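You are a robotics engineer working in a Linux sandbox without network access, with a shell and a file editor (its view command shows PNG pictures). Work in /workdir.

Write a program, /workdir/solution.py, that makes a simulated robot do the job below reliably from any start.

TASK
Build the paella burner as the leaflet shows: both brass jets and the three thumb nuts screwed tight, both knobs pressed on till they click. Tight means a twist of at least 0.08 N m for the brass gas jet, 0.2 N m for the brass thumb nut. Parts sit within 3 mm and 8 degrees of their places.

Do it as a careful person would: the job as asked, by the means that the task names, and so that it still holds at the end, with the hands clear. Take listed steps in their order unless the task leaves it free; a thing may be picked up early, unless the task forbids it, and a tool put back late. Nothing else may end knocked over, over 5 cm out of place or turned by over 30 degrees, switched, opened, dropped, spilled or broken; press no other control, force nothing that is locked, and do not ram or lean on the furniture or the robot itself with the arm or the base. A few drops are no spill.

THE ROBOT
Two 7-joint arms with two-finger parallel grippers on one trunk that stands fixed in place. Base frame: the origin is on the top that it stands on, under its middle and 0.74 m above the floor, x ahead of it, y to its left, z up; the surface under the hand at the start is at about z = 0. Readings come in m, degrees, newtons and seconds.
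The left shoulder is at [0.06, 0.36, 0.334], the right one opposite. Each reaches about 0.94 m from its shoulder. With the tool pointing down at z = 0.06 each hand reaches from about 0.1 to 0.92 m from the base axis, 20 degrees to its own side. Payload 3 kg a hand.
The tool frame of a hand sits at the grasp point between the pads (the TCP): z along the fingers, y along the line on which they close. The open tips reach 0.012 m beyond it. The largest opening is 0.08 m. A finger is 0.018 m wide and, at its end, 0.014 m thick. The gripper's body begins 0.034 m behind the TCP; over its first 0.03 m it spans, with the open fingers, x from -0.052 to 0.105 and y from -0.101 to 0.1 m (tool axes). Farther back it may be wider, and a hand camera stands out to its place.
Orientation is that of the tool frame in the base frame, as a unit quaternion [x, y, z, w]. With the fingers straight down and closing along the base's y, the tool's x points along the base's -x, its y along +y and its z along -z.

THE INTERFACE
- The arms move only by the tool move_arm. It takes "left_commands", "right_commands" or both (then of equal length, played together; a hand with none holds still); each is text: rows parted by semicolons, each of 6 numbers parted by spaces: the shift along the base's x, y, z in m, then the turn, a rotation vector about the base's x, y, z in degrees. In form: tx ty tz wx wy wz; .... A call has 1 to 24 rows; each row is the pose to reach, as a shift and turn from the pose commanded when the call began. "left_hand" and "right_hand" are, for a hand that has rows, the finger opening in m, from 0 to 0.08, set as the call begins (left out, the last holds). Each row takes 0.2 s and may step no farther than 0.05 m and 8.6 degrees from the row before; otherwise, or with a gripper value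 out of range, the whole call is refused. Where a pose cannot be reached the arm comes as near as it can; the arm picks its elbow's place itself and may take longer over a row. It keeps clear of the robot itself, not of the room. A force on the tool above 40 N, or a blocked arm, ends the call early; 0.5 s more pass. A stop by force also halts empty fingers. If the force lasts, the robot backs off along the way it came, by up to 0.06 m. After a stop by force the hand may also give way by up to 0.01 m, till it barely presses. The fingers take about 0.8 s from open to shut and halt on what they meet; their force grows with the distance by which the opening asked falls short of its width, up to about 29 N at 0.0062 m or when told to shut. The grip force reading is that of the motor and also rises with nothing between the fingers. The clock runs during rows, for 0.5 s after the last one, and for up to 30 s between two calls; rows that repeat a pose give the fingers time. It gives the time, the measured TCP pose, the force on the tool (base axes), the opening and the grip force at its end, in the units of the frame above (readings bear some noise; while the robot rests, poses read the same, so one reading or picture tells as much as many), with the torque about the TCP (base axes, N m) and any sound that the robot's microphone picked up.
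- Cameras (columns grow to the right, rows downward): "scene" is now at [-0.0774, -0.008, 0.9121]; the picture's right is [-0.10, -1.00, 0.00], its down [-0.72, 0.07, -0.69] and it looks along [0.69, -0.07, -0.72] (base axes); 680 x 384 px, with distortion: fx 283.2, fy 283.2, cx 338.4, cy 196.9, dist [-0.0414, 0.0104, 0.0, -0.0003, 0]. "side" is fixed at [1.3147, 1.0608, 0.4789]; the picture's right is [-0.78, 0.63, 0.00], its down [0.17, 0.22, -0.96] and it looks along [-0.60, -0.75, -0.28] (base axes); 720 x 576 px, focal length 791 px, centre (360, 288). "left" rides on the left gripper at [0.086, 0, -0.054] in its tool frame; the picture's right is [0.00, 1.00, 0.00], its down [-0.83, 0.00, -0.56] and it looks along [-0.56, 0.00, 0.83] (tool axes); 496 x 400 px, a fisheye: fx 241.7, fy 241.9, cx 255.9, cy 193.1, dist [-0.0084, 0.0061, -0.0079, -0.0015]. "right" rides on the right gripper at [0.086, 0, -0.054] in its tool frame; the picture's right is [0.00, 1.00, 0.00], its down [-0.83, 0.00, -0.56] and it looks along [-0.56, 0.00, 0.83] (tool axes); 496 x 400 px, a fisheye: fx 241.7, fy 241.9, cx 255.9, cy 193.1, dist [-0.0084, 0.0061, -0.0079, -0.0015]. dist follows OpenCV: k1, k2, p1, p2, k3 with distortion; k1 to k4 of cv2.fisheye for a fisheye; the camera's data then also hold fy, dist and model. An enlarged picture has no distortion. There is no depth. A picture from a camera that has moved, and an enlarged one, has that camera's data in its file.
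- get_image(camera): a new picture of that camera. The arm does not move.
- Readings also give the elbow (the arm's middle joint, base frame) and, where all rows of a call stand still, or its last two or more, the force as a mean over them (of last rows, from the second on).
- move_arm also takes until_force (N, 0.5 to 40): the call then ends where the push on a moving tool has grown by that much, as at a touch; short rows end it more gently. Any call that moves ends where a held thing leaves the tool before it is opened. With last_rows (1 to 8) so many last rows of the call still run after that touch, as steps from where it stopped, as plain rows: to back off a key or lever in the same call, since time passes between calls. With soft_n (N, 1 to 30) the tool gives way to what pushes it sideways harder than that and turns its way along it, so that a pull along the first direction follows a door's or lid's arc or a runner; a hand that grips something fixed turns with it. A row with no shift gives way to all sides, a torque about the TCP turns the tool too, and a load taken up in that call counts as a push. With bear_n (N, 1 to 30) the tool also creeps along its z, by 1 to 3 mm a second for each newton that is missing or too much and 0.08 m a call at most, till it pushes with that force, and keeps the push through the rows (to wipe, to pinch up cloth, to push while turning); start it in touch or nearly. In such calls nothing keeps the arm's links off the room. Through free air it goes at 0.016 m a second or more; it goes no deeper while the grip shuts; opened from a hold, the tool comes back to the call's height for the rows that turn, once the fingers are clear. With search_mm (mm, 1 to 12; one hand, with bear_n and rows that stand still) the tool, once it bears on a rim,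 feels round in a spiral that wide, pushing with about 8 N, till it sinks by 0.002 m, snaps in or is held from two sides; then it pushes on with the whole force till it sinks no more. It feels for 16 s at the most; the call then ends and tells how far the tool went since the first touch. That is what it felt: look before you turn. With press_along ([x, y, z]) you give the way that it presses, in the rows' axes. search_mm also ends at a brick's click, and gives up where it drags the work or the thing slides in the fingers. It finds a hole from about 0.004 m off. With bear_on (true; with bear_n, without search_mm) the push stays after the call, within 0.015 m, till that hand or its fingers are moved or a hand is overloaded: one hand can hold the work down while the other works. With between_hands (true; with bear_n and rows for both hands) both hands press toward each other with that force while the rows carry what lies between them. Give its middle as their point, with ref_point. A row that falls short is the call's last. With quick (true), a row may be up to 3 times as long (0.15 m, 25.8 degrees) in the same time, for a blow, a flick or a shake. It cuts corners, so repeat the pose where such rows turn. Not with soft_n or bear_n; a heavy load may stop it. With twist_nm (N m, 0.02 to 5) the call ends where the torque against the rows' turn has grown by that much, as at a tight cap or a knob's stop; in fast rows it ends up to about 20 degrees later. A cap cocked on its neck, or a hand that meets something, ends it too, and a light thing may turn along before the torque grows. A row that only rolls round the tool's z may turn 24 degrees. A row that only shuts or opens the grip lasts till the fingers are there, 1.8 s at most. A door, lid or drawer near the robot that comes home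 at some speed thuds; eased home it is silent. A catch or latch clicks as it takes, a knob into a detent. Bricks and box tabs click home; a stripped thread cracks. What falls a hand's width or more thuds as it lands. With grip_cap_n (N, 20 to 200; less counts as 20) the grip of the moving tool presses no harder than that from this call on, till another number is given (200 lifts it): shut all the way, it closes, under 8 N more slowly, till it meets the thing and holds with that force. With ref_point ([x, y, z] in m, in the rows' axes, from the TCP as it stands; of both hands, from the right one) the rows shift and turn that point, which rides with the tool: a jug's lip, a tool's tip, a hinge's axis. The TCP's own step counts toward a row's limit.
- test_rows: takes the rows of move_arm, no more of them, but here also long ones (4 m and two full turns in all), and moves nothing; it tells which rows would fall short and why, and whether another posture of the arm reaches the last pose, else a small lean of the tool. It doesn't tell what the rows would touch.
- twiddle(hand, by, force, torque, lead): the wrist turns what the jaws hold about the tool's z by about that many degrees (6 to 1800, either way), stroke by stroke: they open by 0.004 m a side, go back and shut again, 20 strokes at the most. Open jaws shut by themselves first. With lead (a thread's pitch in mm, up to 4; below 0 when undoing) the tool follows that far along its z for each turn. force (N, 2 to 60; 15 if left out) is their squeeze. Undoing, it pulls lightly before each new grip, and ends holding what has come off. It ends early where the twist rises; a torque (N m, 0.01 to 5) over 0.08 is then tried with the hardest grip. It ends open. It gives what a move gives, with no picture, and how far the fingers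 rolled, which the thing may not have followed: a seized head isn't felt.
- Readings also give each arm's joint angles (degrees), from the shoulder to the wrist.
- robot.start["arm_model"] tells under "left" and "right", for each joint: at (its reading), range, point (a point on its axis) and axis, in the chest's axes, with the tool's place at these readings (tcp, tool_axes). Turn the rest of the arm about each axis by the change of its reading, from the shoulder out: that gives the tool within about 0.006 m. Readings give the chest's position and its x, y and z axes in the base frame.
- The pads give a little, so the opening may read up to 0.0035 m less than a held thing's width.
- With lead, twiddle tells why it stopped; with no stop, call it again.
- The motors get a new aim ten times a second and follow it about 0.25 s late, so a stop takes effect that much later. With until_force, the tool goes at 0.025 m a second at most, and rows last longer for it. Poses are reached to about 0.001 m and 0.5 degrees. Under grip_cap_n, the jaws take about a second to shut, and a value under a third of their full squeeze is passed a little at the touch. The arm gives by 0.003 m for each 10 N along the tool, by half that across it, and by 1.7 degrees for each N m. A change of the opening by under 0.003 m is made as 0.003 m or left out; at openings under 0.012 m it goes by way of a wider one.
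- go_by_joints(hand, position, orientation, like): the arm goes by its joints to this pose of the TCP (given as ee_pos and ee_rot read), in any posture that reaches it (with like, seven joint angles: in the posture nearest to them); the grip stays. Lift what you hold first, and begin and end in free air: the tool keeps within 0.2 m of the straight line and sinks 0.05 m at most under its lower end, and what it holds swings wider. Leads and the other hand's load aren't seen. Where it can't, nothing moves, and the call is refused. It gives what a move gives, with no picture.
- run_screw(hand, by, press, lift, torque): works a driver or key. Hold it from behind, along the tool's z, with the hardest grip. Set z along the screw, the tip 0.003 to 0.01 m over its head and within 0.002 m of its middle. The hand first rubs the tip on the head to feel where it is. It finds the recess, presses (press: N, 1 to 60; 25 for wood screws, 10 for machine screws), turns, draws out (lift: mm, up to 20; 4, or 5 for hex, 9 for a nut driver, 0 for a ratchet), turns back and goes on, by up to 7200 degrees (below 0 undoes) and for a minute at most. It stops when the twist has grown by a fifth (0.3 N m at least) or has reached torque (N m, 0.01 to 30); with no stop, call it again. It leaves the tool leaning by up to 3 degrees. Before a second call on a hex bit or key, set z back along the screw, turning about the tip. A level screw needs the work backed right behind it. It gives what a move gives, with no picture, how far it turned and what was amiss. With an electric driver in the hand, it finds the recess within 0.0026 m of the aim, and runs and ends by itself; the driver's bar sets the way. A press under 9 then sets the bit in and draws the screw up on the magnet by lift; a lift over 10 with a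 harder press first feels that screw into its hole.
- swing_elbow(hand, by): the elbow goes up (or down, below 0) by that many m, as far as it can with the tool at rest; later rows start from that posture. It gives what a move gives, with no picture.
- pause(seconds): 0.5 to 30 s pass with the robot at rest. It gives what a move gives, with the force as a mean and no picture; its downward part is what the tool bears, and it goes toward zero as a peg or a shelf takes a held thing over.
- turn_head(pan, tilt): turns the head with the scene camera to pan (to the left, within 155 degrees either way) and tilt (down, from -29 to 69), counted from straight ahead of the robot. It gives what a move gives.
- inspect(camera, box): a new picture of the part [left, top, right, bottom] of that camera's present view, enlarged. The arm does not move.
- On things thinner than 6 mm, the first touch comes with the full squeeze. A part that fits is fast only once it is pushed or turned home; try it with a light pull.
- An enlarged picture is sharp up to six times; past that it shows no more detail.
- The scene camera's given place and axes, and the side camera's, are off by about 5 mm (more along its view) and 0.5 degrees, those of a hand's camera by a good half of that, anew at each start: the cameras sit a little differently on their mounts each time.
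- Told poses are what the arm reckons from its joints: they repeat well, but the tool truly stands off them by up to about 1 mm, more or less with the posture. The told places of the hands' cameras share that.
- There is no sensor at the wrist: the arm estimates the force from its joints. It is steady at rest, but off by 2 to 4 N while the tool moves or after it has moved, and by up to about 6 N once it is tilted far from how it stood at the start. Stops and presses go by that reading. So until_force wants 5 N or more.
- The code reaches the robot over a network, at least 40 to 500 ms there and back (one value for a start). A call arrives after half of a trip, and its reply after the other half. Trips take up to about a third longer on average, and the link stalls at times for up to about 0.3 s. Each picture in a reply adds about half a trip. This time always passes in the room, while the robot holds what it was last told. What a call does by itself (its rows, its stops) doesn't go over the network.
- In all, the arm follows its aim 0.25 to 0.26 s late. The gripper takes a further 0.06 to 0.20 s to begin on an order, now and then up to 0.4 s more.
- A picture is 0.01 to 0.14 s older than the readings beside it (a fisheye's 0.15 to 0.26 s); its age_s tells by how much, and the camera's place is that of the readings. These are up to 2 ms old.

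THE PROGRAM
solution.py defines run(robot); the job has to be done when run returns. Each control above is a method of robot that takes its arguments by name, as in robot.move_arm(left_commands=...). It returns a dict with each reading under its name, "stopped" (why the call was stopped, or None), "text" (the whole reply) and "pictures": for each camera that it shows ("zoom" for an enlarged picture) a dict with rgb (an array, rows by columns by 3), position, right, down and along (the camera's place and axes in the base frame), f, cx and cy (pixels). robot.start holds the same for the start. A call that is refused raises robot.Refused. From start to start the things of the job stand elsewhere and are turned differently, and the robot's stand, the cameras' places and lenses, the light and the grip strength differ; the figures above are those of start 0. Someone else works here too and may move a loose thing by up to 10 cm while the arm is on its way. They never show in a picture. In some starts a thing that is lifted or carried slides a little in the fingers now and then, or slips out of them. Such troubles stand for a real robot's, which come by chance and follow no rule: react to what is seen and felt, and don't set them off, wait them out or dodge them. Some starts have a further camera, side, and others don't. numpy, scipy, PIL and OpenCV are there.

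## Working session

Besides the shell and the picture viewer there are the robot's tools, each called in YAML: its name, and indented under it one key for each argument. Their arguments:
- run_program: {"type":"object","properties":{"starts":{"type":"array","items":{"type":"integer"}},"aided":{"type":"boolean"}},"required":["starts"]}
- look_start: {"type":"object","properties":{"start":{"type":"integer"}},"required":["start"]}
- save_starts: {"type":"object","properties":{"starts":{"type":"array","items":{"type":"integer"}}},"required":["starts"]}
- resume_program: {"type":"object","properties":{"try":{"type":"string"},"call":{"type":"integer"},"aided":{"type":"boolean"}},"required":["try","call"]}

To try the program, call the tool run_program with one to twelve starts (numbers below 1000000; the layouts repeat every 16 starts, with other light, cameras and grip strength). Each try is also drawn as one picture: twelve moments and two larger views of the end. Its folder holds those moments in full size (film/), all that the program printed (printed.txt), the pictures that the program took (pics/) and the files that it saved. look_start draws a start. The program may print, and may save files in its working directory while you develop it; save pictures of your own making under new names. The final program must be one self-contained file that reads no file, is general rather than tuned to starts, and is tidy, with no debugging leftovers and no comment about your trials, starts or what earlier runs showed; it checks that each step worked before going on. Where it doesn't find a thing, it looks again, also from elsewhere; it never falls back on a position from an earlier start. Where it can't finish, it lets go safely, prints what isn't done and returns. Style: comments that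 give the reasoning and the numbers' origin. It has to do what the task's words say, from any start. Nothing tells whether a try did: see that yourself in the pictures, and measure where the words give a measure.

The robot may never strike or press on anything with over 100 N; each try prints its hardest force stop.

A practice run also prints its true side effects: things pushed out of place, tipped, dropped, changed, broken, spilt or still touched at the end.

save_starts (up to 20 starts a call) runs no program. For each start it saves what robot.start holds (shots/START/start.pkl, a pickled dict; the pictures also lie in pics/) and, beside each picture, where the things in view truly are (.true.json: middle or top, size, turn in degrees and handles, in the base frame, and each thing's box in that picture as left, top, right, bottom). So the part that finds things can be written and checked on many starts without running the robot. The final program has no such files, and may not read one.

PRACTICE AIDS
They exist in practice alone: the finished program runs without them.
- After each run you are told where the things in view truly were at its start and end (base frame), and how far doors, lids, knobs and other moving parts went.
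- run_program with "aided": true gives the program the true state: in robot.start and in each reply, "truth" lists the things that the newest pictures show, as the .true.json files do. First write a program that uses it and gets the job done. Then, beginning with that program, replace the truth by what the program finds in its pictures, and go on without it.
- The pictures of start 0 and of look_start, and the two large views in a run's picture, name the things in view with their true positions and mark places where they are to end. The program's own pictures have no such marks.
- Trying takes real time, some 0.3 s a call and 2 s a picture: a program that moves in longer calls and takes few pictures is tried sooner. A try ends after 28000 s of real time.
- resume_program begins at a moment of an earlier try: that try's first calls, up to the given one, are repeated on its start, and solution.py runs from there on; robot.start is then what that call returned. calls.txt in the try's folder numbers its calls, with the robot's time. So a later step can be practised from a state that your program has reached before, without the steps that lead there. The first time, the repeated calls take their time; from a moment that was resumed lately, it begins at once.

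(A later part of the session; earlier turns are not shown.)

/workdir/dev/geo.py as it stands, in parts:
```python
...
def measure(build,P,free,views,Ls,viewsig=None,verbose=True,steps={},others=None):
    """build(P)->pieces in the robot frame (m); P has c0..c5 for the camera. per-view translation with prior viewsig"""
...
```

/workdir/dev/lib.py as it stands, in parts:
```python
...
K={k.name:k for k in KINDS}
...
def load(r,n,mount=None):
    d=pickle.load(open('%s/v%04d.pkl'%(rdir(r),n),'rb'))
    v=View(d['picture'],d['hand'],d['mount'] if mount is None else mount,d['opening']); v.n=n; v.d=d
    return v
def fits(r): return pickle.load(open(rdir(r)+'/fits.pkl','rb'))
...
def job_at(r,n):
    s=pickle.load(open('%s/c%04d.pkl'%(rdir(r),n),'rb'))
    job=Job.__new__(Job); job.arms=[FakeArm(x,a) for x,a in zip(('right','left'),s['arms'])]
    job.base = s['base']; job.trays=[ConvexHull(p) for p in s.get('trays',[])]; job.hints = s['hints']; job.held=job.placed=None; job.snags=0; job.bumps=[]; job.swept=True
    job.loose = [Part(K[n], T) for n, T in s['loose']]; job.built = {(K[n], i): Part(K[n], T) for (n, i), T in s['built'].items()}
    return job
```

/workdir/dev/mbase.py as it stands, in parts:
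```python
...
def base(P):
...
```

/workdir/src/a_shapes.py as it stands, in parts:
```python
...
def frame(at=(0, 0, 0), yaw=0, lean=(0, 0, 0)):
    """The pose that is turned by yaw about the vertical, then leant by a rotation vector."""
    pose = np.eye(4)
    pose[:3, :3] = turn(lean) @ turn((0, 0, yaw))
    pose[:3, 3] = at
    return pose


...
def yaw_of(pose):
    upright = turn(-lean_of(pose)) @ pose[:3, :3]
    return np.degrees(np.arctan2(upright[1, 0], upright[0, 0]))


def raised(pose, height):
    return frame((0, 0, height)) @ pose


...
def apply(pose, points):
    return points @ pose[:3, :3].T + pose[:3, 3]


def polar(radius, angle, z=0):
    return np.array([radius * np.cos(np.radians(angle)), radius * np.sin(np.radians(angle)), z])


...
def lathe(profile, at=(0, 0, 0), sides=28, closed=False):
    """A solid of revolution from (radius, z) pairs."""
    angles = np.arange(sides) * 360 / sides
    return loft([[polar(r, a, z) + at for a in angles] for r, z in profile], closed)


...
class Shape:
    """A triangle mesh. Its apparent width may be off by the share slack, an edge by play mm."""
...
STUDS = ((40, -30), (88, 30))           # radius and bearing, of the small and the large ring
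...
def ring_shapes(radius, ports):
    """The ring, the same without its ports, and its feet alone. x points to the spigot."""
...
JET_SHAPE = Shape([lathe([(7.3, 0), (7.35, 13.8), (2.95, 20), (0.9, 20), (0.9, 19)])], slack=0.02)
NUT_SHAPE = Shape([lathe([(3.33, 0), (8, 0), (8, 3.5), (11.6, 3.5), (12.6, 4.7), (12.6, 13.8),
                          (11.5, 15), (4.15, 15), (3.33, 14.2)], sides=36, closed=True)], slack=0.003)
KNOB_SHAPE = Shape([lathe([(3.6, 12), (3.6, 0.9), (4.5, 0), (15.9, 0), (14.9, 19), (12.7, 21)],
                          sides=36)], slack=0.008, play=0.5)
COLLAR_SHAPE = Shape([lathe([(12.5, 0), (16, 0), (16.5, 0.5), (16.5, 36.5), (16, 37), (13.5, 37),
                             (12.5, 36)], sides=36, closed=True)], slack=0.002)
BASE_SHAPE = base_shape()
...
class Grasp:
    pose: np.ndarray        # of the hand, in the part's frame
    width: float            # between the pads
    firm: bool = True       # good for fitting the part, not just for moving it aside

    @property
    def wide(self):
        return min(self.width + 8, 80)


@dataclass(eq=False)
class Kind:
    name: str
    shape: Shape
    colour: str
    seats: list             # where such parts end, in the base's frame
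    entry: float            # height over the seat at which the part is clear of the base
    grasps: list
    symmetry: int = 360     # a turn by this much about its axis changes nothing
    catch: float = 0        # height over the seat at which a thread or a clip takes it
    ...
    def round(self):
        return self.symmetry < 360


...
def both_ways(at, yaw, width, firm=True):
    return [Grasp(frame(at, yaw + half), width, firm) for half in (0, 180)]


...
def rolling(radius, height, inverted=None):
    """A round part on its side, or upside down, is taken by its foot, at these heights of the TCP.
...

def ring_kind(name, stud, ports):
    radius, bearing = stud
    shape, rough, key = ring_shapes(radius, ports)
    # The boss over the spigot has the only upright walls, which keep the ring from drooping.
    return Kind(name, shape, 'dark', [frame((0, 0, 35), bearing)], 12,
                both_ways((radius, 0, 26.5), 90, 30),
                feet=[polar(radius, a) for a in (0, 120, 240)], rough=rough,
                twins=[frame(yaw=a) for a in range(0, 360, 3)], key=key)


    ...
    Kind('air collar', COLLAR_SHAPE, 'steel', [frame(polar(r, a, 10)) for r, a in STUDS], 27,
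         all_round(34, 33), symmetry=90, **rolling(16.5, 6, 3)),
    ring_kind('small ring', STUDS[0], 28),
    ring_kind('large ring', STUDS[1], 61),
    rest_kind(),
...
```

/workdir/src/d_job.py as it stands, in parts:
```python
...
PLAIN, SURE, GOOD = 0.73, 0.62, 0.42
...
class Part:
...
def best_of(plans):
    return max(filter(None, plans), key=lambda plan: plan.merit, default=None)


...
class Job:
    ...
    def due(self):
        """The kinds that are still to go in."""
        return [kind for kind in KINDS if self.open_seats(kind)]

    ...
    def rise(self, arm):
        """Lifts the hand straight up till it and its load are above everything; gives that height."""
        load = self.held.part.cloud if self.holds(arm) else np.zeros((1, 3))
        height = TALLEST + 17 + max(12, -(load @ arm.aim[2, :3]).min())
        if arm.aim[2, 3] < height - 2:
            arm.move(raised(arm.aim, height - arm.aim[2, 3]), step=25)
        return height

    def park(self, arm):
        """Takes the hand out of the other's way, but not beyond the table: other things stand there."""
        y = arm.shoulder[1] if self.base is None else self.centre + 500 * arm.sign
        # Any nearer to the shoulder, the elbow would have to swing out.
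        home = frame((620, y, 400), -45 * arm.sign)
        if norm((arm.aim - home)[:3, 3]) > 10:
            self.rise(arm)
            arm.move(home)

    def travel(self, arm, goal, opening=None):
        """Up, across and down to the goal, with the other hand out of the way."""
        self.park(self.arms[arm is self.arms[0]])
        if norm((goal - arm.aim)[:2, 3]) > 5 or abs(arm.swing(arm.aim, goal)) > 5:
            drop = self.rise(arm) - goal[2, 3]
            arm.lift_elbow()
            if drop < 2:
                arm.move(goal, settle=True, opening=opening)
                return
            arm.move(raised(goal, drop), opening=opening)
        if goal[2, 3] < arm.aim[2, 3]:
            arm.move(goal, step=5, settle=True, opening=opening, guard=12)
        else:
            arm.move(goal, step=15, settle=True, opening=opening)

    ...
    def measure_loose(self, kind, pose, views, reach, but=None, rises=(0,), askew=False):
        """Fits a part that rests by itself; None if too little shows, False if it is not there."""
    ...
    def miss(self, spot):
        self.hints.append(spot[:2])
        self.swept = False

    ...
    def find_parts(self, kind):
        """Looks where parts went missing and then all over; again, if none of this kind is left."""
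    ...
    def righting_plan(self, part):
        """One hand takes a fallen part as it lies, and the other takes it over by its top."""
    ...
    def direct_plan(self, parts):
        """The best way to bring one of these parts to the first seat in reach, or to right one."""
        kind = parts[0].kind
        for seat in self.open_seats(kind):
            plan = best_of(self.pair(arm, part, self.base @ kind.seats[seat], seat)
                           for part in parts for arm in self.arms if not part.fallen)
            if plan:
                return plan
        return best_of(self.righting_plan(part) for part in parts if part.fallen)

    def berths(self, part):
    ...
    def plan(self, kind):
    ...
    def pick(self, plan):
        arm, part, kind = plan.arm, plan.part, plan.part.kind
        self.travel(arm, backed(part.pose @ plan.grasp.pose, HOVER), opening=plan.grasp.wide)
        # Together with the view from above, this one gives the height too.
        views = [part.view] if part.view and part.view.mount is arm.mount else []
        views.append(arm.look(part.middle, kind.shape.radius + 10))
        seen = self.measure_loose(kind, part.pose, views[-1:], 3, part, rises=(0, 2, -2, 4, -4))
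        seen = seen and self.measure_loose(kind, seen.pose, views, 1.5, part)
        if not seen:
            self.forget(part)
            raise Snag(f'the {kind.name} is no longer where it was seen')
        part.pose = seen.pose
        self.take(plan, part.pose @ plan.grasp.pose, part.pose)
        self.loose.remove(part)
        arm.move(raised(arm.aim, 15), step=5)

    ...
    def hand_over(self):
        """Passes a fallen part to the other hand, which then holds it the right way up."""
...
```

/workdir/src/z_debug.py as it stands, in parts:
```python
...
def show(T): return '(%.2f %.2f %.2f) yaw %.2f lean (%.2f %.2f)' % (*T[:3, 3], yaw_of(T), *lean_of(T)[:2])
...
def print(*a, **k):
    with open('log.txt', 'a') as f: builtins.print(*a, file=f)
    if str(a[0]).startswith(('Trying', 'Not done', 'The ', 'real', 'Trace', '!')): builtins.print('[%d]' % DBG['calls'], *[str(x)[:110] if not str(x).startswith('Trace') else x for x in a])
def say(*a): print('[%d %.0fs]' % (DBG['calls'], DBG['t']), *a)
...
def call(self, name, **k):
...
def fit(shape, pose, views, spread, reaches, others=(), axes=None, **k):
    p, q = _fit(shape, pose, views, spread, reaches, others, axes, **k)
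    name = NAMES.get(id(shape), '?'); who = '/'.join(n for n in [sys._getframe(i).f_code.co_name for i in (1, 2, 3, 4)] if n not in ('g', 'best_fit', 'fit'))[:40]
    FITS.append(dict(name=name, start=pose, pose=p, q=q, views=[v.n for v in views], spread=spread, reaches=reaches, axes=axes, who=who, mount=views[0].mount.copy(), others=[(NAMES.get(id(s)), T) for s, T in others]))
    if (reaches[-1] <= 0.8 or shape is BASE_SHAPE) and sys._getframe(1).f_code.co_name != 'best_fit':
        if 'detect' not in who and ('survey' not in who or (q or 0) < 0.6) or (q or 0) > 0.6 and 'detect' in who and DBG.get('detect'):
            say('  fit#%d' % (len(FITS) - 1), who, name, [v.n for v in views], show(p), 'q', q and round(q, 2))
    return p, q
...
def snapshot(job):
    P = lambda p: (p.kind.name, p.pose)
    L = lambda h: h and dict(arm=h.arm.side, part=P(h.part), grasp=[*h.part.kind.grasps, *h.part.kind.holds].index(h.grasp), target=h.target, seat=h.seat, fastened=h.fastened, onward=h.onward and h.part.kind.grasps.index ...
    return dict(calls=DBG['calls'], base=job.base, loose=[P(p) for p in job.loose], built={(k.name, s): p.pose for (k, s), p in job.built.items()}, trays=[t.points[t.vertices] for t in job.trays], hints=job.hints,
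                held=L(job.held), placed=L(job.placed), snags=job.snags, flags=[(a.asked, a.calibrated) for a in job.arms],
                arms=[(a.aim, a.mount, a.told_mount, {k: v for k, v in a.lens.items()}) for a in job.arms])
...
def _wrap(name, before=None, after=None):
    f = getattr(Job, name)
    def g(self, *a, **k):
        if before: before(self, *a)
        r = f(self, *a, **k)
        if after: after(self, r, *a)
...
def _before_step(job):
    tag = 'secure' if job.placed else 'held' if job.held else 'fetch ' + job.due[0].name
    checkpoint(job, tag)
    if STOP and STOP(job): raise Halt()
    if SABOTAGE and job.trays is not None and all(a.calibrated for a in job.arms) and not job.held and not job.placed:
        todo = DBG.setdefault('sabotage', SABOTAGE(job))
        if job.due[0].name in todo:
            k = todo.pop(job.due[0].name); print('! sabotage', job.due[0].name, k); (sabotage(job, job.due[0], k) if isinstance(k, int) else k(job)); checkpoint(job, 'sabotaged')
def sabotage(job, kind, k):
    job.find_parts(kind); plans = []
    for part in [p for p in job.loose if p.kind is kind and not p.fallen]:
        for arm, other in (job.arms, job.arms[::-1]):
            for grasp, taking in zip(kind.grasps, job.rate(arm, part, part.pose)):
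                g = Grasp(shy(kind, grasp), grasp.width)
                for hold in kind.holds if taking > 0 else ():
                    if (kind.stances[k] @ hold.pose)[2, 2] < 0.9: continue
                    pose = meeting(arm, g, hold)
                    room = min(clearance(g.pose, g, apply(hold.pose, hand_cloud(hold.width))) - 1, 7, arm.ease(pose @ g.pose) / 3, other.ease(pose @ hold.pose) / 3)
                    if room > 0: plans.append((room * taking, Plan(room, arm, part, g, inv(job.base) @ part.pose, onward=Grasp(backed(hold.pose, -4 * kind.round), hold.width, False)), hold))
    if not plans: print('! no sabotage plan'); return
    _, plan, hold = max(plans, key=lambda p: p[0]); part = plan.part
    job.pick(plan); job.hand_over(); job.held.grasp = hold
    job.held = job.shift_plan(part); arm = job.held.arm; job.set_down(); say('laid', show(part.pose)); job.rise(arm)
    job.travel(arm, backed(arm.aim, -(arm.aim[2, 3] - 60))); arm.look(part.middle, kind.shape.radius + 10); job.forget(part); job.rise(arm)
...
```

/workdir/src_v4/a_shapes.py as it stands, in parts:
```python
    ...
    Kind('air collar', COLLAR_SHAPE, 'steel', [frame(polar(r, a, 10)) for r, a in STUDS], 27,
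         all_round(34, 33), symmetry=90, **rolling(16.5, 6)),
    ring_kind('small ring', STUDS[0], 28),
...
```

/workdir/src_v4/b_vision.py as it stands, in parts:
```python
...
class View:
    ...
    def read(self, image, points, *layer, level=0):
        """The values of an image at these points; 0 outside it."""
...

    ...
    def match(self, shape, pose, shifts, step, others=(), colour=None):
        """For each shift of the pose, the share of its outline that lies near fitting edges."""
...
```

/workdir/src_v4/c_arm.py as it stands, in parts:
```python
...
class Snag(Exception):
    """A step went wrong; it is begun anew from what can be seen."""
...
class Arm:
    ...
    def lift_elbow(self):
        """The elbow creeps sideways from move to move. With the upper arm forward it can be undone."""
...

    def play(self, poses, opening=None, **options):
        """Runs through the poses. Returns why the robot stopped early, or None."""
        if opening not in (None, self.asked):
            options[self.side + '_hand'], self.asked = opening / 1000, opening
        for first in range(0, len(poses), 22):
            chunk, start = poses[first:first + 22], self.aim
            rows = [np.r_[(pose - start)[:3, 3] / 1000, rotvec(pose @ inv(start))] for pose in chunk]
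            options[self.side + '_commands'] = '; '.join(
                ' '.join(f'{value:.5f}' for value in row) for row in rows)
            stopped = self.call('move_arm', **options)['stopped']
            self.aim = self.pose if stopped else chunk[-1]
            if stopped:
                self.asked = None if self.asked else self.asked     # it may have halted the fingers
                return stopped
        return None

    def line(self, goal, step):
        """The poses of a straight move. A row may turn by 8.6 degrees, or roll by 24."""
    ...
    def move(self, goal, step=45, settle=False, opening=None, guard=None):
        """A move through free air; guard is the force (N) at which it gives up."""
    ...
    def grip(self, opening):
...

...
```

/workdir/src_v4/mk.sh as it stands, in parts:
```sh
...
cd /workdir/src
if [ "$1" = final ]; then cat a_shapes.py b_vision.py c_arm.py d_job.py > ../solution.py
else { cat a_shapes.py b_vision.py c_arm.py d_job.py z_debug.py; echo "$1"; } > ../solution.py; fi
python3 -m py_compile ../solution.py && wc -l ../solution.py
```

View /workdir/dev/m.png

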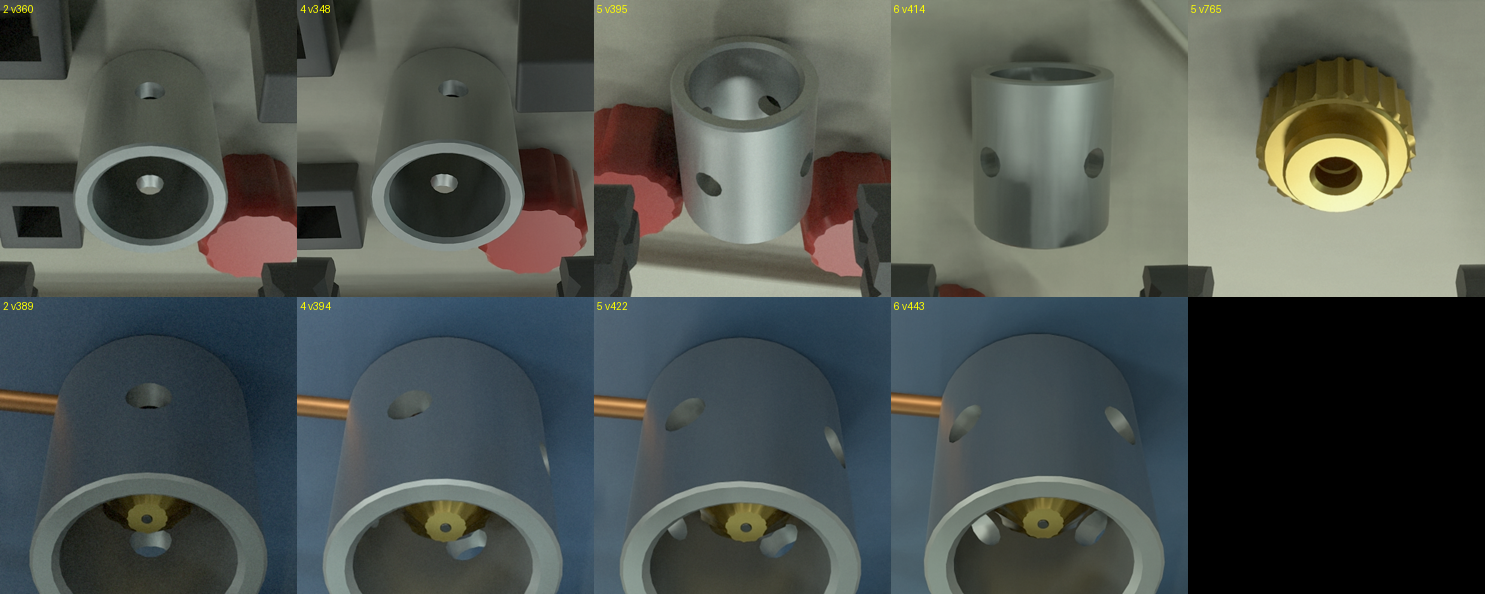

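```bash
cd /workdir; cat > dev/x8.py <<'EOF'
exec(open('/workdir/dev/lib.py').read())
kind=K['air collar']
def holes(h,r):
    out=[]
    for a in range(0,360,90):
        c,f=lathe([(r,16.2),(r,16.3)],sides=16)
        out.append((apply(frame((0,0,h),a)@frame(lean=(0,90,0)),c),f))
    return Shape(out)
for r,n in (('031_start2',360),('031_start4',348),('031_start2',389),('031_start4',394),('031_start5',422),('031_start6',443),('030_start22',240),('030_start22',255),('031_start6',414),('031_start5',395)):
    F=[f for f in fits(r) if n in f['views'] and f['name']=='air collar'][-1]
    v=load(r,n,F['mount']); pose=F['pose']
    flip=frame((0,0,37),0,(180,0,0))
    if pose[2,2]<-0.5: pose=pose@flip
    pose,q=fit(kind.shape,pose,[v],(2,2,2,3,3,1e-6),(2,1,0.7),axes=pose)
    best=[]
    for h in np.arange(12,25,0.5):
        S=holes(h,3.1)
        best.append((max(v.match(S,pose@frame(yaw=a),np.zeros((1,3)),0.7,[(kind.rough,pose)])[0] for a in range(0,90,2)),h))
    print(r,n,'q %.2f'%q,[(round(float(s),2),float(h)) for s,h in sorted(best)[::-1][:3]])
EOF
python3 dev/x8.py
```

```text
031_start2 360 q 0.93 [(0.82, 19.0), (0.78, 18.5), (0.76, 18.0)]
031_start4 348 q 0.98 [(0.82, 18.5), (0.79, 18.0), (0.78, 19.0)]
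031_start2 389 q 0.30 [(0.7, 18.5), (0.68, 18.0), (0.63, 19.0)]
031_start4 394 q 0.94 [(0.82, 18.5), (0.79, 18.0), (0.74, 19.0)]
031_start5 422 q 0.96 [(0.86, 18.5), (0.84, 18.0), (0.79, 19.0)]
031_start6 443 q 0.92 [(0.88, 18.5), (0.83, 18.0), (0.78, 19.0)]
030_start22 240 q 0.93 [(0.82, 18.5), (0.82, 19.0), (0.76, 18.0)]
030_start22 255 q 0.94 [(0.86, 18.5), (0.8, 18.0), (0.75, 19.0)]
031_start6 414 q 0.89 [(0.88, 18.5), (0.85, 18.0), (0.82, 19.0)]
031_start5 395 q 0.66 [(0.9, 18.0), (0.88, 18.5), (0.84, 17.5)]
```

```bash
cd /workdir; grep -rl "go_by_joints" --include=*.py . | head; grep -l go_by_joints runs/*/calls.txt | head -3; grep "check air" runs/031_start2/log.txt; grep -n "fit#44[0-9]" runs/031_start2/log.txt | cut -c1-160
```

```text
./runs/023_start1/solution.py
./runs/022_start1/solution.py
./runs/024_start1/solution.py
runs/022_start1/calls.txt
runs/024_start1/calls.txt
check air collar gap -0.2 misfit 0.3 q 0.90
check air collar gap -0.7 misfit 0.9 q 0.78
140:[370 733s]   fit#440 (0 of 1) measure_held air collar [370] (0.63 0.03 5.21) yaw -161.57 lean (-28.73 176.06) q 0.88
141:[372 736s]   fit#441 (0 of 1) measure_held air collar [370, 372] (0.57 0.25 4.82) yaw 178.60 lean (2.01 178.59) q 0.86
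144:[383 761s]   fit#442 (0 of 1) measure_held air collar [382, 383] (0.39 0.18 -38.15) yaw 0.05 lean (0.26 0.23) q 0.91
145:[383 761s]   fit#443 measure_base/line_up/insert/advance base [382, 383] (533.55 26.43 0.15) yaw 0.37 lean (-0.02 -0.02) q 0.8
148:[389 772s]   fit#444 measure_base/secure/advance base [388, 389] (533.75 26.60 -0.35) yaw 0.34 lean (-0.01 -0.00) q 0.77
149:[389 772s]   fit#445 (0 of 4) secure air collar [388, 389] (609.41 71.45 8.90) yaw 90.34 lean (0.06 -0.01) q 0.78
```

```bash
cd /workdir; grep -n -B8 -A8 "go_by_joints" runs/024_start1/solution.py | head -60; grep -n -B1 -A3 "go_by_joints" runs/024_start1/printed.txt | cut -c1-420 | head -20;  grep -n  "go_by_joints" runs/022_start1/printed.txt | cut -c1-420 | head
```

```text
1296-STOP = None
1297-RESUME='/workdir/runs/020_start1/c0406.pkl'
1298-_b = Job.build
1299-def build(job):
1300-    DBG['calls'] = 530
1301-    a = job.arms[1]; a.aim = a.pose; p = job.held; job.held = None
1302-    job.check(p); job.built[p.part.kind, p.seat] = Part(p.part.kind, p.target)
1303-    job.rise(a); a.move(frame((620, 250, 400), -45)); say(a.q)
1304:    r = a.call('go_by_joints', hand='left', position=a.last['left_ee_pos'], orientation=a.last['left_ee_rot'], like=[-10, 20, 0, 100, 0, 60, -35]); say(a.q); a.aim = a.pose
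1305-    _b(job)
1306-Job.build = build
1307-_p = Job.press
1308-def press(job, plan, gap):
1309-    DBG['all'] = 1; _p(job, plan, gap); DBG['all'] = 0
1310-Job.press = press
```

```bash
cd /workdir; head -5 runs/024_start1/printed.txt | cut -c1-300; head -5 runs/022_start1/printed.txt | cut -c1-300; grep -n "go_by" runs/024_start1/calls.txt runs/022_start1/calls.txt;  grep -A6 "^_b = " runs/022_start1/solution.py | cut -c1-200; grep "go_by_joints" runs/022_start1/solution.py | cut -c1-250
```

```text
[533 1136s]   fit#0 measure_base/check/build/run base [532, 533] (499.11 -74.88 1.41) yaw -0.12 lean (-0.04 -0.01) q 0.67
[533 1136s]   fit#1 check/build/run/run thumb nut [532, 533] (560.55 -180.31 79.48) yaw 29.88 lean (0.31 -0.68) q 0.83
check thumb nut 0.8666436177136808 0.8326086956521739
[534 1141s] [-91.5, -40.0, 82.3, 103.9, 40.2, 84.2, -61.2]
[535 1145s] [-3.5, 1.5, 14.7, 106.6, 0.0, 71.7, -33.9]
[533 1136s]   fit#0 measure_base/check/build/run base [532, 533] (499.14 -74.86 1.47) yaw -0.12 lean (-0.04 -0.02) q 0.68
[533 1136s]   fit#1 check/build/run/run thumb nut [532, 533] (560.55 -180.31 79.47) yaw 29.88 lean (0.31 -0.68) q 0.83
check thumb nut 0.8294261620206401 0.8291621327529923
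[534 1141s] [-92.0, -40.1, 82.6, 103.6, 40.1, 84.5, -61.4]
[535 1145s] [-2.7, 1.8, 13.9, 106.3, -0.2, 71.9, -33.8]
runs/024_start1/calls.txt:535:535 1144.9 s go_by_joints
runs/022_start1/calls.txt:535:535 1144.8 s go_by_joints
_b = Job.build
def build(job):
    DBG['calls'] = 530
    a = job.arms[1]; a.aim = a.pose; p = job.held; job.held = None
    job.check(p); job.built[p.part.kind, p.seat] = Part(p.part.kind, p.target)
    job.rise(a); a.move(frame((620, 250, 400), -45)); say(a.q)
    r = a.call('go_by_joints', hand='left', position=a.last['left_ee_pos'], orientation=a.last['left_ee_rot'], like=[-10, 20, 0, 100, 0, 60, -35]); say(a.q); a.aim = a.pose
    r = a.call('go_by_joints', hand='left', position=a.last['left_ee_pos'], orientation=a.last['left_ee_rot'], like=[-10, 20, 0, 100, 0, 60, -35]); say(a.q); a.aim = a.pose
```

```bash
cd /workdir/src; python3 - <<'EOF'
def sub(p, pairs):
    s=open(p).read()
    for a,b in pairs:
        assert s.count(a)==1,(p,a,s.count(a))
        s=s.replace(a,b)
    open(p,'w').write(s)
sub('a_shapes.py',[
("""NUT_SHAPE = Shape([lathe([(3.33, 0), (8, 0), (8, 3.5), (11.6, 3.5), (12.6, 4.7), (12.6, 13.8),
                          (11.5, 15), (4.15, 15), (3.33, 14.2)], sides=36, closed=True)], slack=0.003)""",
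"""NUT_SHAPE = Shape([lathe([(3.33, 0.8), (4.15, 0), (7.4, 0), (8, 0.6), (8, 3.5), (11.6, 3.5),
                          (12.6, 4.7), (12.6, 13.8), (11.5, 15), (4.15, 15), (3.33, 14.2)],
                         sides=36, closed=True)], slack=0.003)"""),
("""COLLAR_SHAPE = Shape([lathe([(12.5, 0), (16, 0), (16.5, 0.5), (16.5, 36.5), (16, 37), (13.5, 37),
                             (12.5, 36)], sides=36, closed=True)], slack=0.002)""",
"""# The collar is the same either way up: its air holes lie at half height.
COLLAR_SHAPE = Shape([lathe([(12.5, 1), (13.5, 0), (16, 0), (16.5, 0.5), (16.5, 36.5), (16, 37),
                             (13.5, 37), (12.5, 36)], sides=36, closed=True)], slack=0.002)"""),
("**rolling(16.5, 6, 3))","**rolling(16.5, 6))"),
("""def ring_kind(name, stud, ports):
    radius, bearing = stud
    shape, rough, key = ring_shapes(radius, ports)
    # The boss over the spigot has the only upright walls, which keep the ring from drooping.
    return Kind(name, shape, 'dark', [frame((0, 0, 35), bearing)], 12,
                both_ways((radius, 0, 26.5), 90, 30),
""","""def ring_kind(name, stud, ports, light):
    radius, bearing = stud
    shape, rough, key = ring_shapes(radius, ports)
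    # The boss over the spigot has the only upright walls, which keep the ring from drooping.
    # A light ring can be moved by its round tube too.
    grasps = both_ways((radius, 0, 26.5), 90, 30)
    for angle in range(60, 301, 30) if light else ():
        grasps += both_ways(polar(radius, angle, 26.5), angle + 90, 18.5, firm=False)
    return Kind(name, shape, 'dark', [frame((0, 0, 35), bearing)], 12, grasps,
"""),
("ring_kind('small ring', STUDS[0], 28)","ring_kind('small ring', STUDS[0], 28, light=True)"),
("ring_kind('large ring', STUDS[1], 61)","ring_kind('large ring', STUDS[1], 61, light=False)"),
])
sub('c_arm.py',[
("""    def play(self, poses, opening=None, **options):
""","""    @property
    def twisted(self):
        \"\"\"Whether upper arm or forearm has rolled so far that it limits the reach, or may hit things.\"\"\"
        return max(abs(self.joints[2]), abs(self.joints[4])) > 45

    def straighten(self, goal):
        \"\"\"Goes to a goal high over the table, in the plain posture with the elbow up.\"\"\"
        tool = Rotation.from_matrix(goal[:3, :3] * (-1, 1, -1))
        self.call('go_by_joints', hand=self.side, position=(goal[:3, 3] / 1000).tolist(),
                  orientation=tool.as_quat().tolist(), like=[0, 5, 0, 105, 0, 72, -55])
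        self.aim = self.pose

    def play(self, poses, opening=None, **options):
"""),
])
sub('d_job.py',[
("""            self.rise(arm)
            arm.move(home)

""","""            self.rise(arm)
            if arm.play(arm.line(home, 45)):
                raise Snag(f'the {arm.side} hand was stopped on its way out')
            if arm.twisted or norm((arm.pose - home)[:3, 3]) > 8:
                arm.straighten(home)

"""),
("""            drop = self.rise(arm) - goal[2, 3]
            arm.lift_elbow()
""","""            drop = self.rise(arm) - goal[2, 3]
            arm.lift_elbow()
            if arm.twisted:
                self.park(arm)
"""),
("""        return best_of(self.righting_plan(part) for part in parts if part.fallen)
""","""        return best_of(self.righting_plan(part) for part in parts if part.fallen and not self.held)
"""),
("""        seen = self.measure_loose(kind, part.pose, views[-1:], 3, part, rises=(0, 2, -2, 4, -4))
        seen = seen and""","""        measure = functools.partial(self.measure_loose, kind, views=views[-1:], reach=3, but=part,
                                    rises=(0, 2, -2, 4, -4))
        seen = measure(part.pose)
        if kind.round:
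            # From afar its ends look alike. From here, the wrong end fits worse by 0.13 or more.
            flipped = measure(part.pose @ frame(2 * kind.shape.middle, 0, (180, 0, 0)))
            if flipped and flipped.quality > 0.08 + (seen.quality if seen else SURE):
                part.pose = flipped.pose
                raise Snag(f'the {kind.name} lies the other way round')
        seen = seen and"""),
])
sub('z_debug.py',[
("grasp=[*h.part.kind.grasps, *h.part.kind.holds].index(h.grasp), target","grasp=[*h.part.kind.grasps, *h.part.kind.holds, h.grasp].index(h.grasp), target"),
("onward=h.onward and h.part.kind.grasps.index(h.onward))","onward=h.onward and [*h.part.kind.grasps, h.onward].index(h.onward))"),
("""    job.pick(plan); job.hand_over(); job.held.grasp = hold
""","""    try: job.pick(plan); job.hand_over()
    except Snag: job.held and job.held.arm.opening < 0.5 or print('! sabotage broke'); raise
    job.held.grasp = hold
"""),
("def sabotage(job, kind, k):","""def drop(shift, height, lean=(0, 0, 0), yaw=0):
    def f(job):
        kind = job.due[0]; job.find_parts(kind); plan = job.plan(kind); part = plan.part; arm = plan.arm
        job.pick(plan); at = raised(arm.aim, -15); job.rise(arm)
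        s = at[:3, :3] @ np.r_[shift, 0] if kind.name.endswith('ring') else np.r_[shift, 0]
        arm.move(frame(at[:3, 3] + s + (0, 0, height), yaw_of(at) + yaw, lean), step=10, guard=8)
        arm.grip(plan.grasp.width + 20); job.held = None; job.miss(arm.pose[:3, 3]); job.rise(arm); say('dropped', kind.name, show(arm.pose))
    return f
_wrap('take', lambda job, p, *a: job.held and say('meeting', [a.joints for a in job.arms]))
_straighten = Arm.straighten
def straighten(self, goal):
    q = self.joints; _straighten(self, goal); say('straighten', self.side, q, self.joints, show(self.pose))
Arm.straighten = straighten
def sabotage(job, kind, k):"""),
("print('! sabotage', job.due[0].name, k);","print('! sabotage', job.due[0].name, k if isinstance(k, int) else 'drop');"),
])
EOF
cat > /workdir/dev/x9.py <<'EOF'
exec(open('/workdir/dev/lib.py').read())
job=job_at('031_start4',410); kind=K['small ring']
F=[f for f in fits('031_start4') if f['name']=='small ring' and 410 in f['views'] and (f['q'] or 0)>0.85][0]
job.loose.append(Part(kind,F['pose'])); print([p.kind.name for p in job.loose])
t=time.time(); p=job.plan(kind); print(time.time()-t, p.part.kind.name,p.arm.side,p.merit,p.seat,kind.grasps.index(p.grasp),show(p.part.pose),show(job.base@p.target))
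print(show(kind.grasps[0].pose))
EOF
python3 /workdir/dev/x9.py; python3 /workdir/dev/x6.py | tail -12
```

```text
['large ring', 'wind guard', 'wind guard', 'wind guard', 'pan rest', 'pan rest', 'pan rest', 'knob', 'knob', 'thumb nut', 'thumb nut', 'thumb nut', 'small ring']
1.3368091583251953 small ring right 5.413929947564622 None 7 (526.50 -395.01 4.05) yaw -34.84 lean (0.03 -0.05) (502.56 -382.83 4.00) yaw -0.55 lean (0.00 0.00)
(40.00 0.00 26.50) yaw 90.00 lean (0.00 0.00)
031_start5 knob [1033] down [0.67 0.9 ]
031_start5 knob [1080] down [0.62 0.89]
031_start6 air collar [291] up [0.95 0.95]
031_start6 air collar [356] up [0.94 0.94]
031_start6 air collar [414] side [0.89 0.89]
('air collar', 'up') 33 [0.87 0.94 0.99] [0.87 0.94 0.99] [-0.01 -0.    0.  ]
('thumb nut', 'up') 42 [0.8  0.83 0.87] [0.42 0.47 0.52] [0.31 0.33 0.36]
('knob', 'up') 30 [0.74 0.82 0.89] [0.   0.48 0.62] [0.24 0.28 0.31]
('air collar', 'down') 3 [0.93 0.97 0.97] [0.93 0.97 0.98] [-0.01 -0.   -0.  ]
('air collar', 'side') 2 [0.87 0.88 0.89] [0.87 0.88 0.89] [0. 0. 0.]
('thumb nut', 'down') 1 [0.7 0.7 0.7] [0.71 0.71 0.71] [-0.01 -0.01 -0.01]
('knob', 'down') 3 [0.6  0.62 0.67] [0.86 0.89 0.91] [-0.27 -0.27 -0.27]
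```

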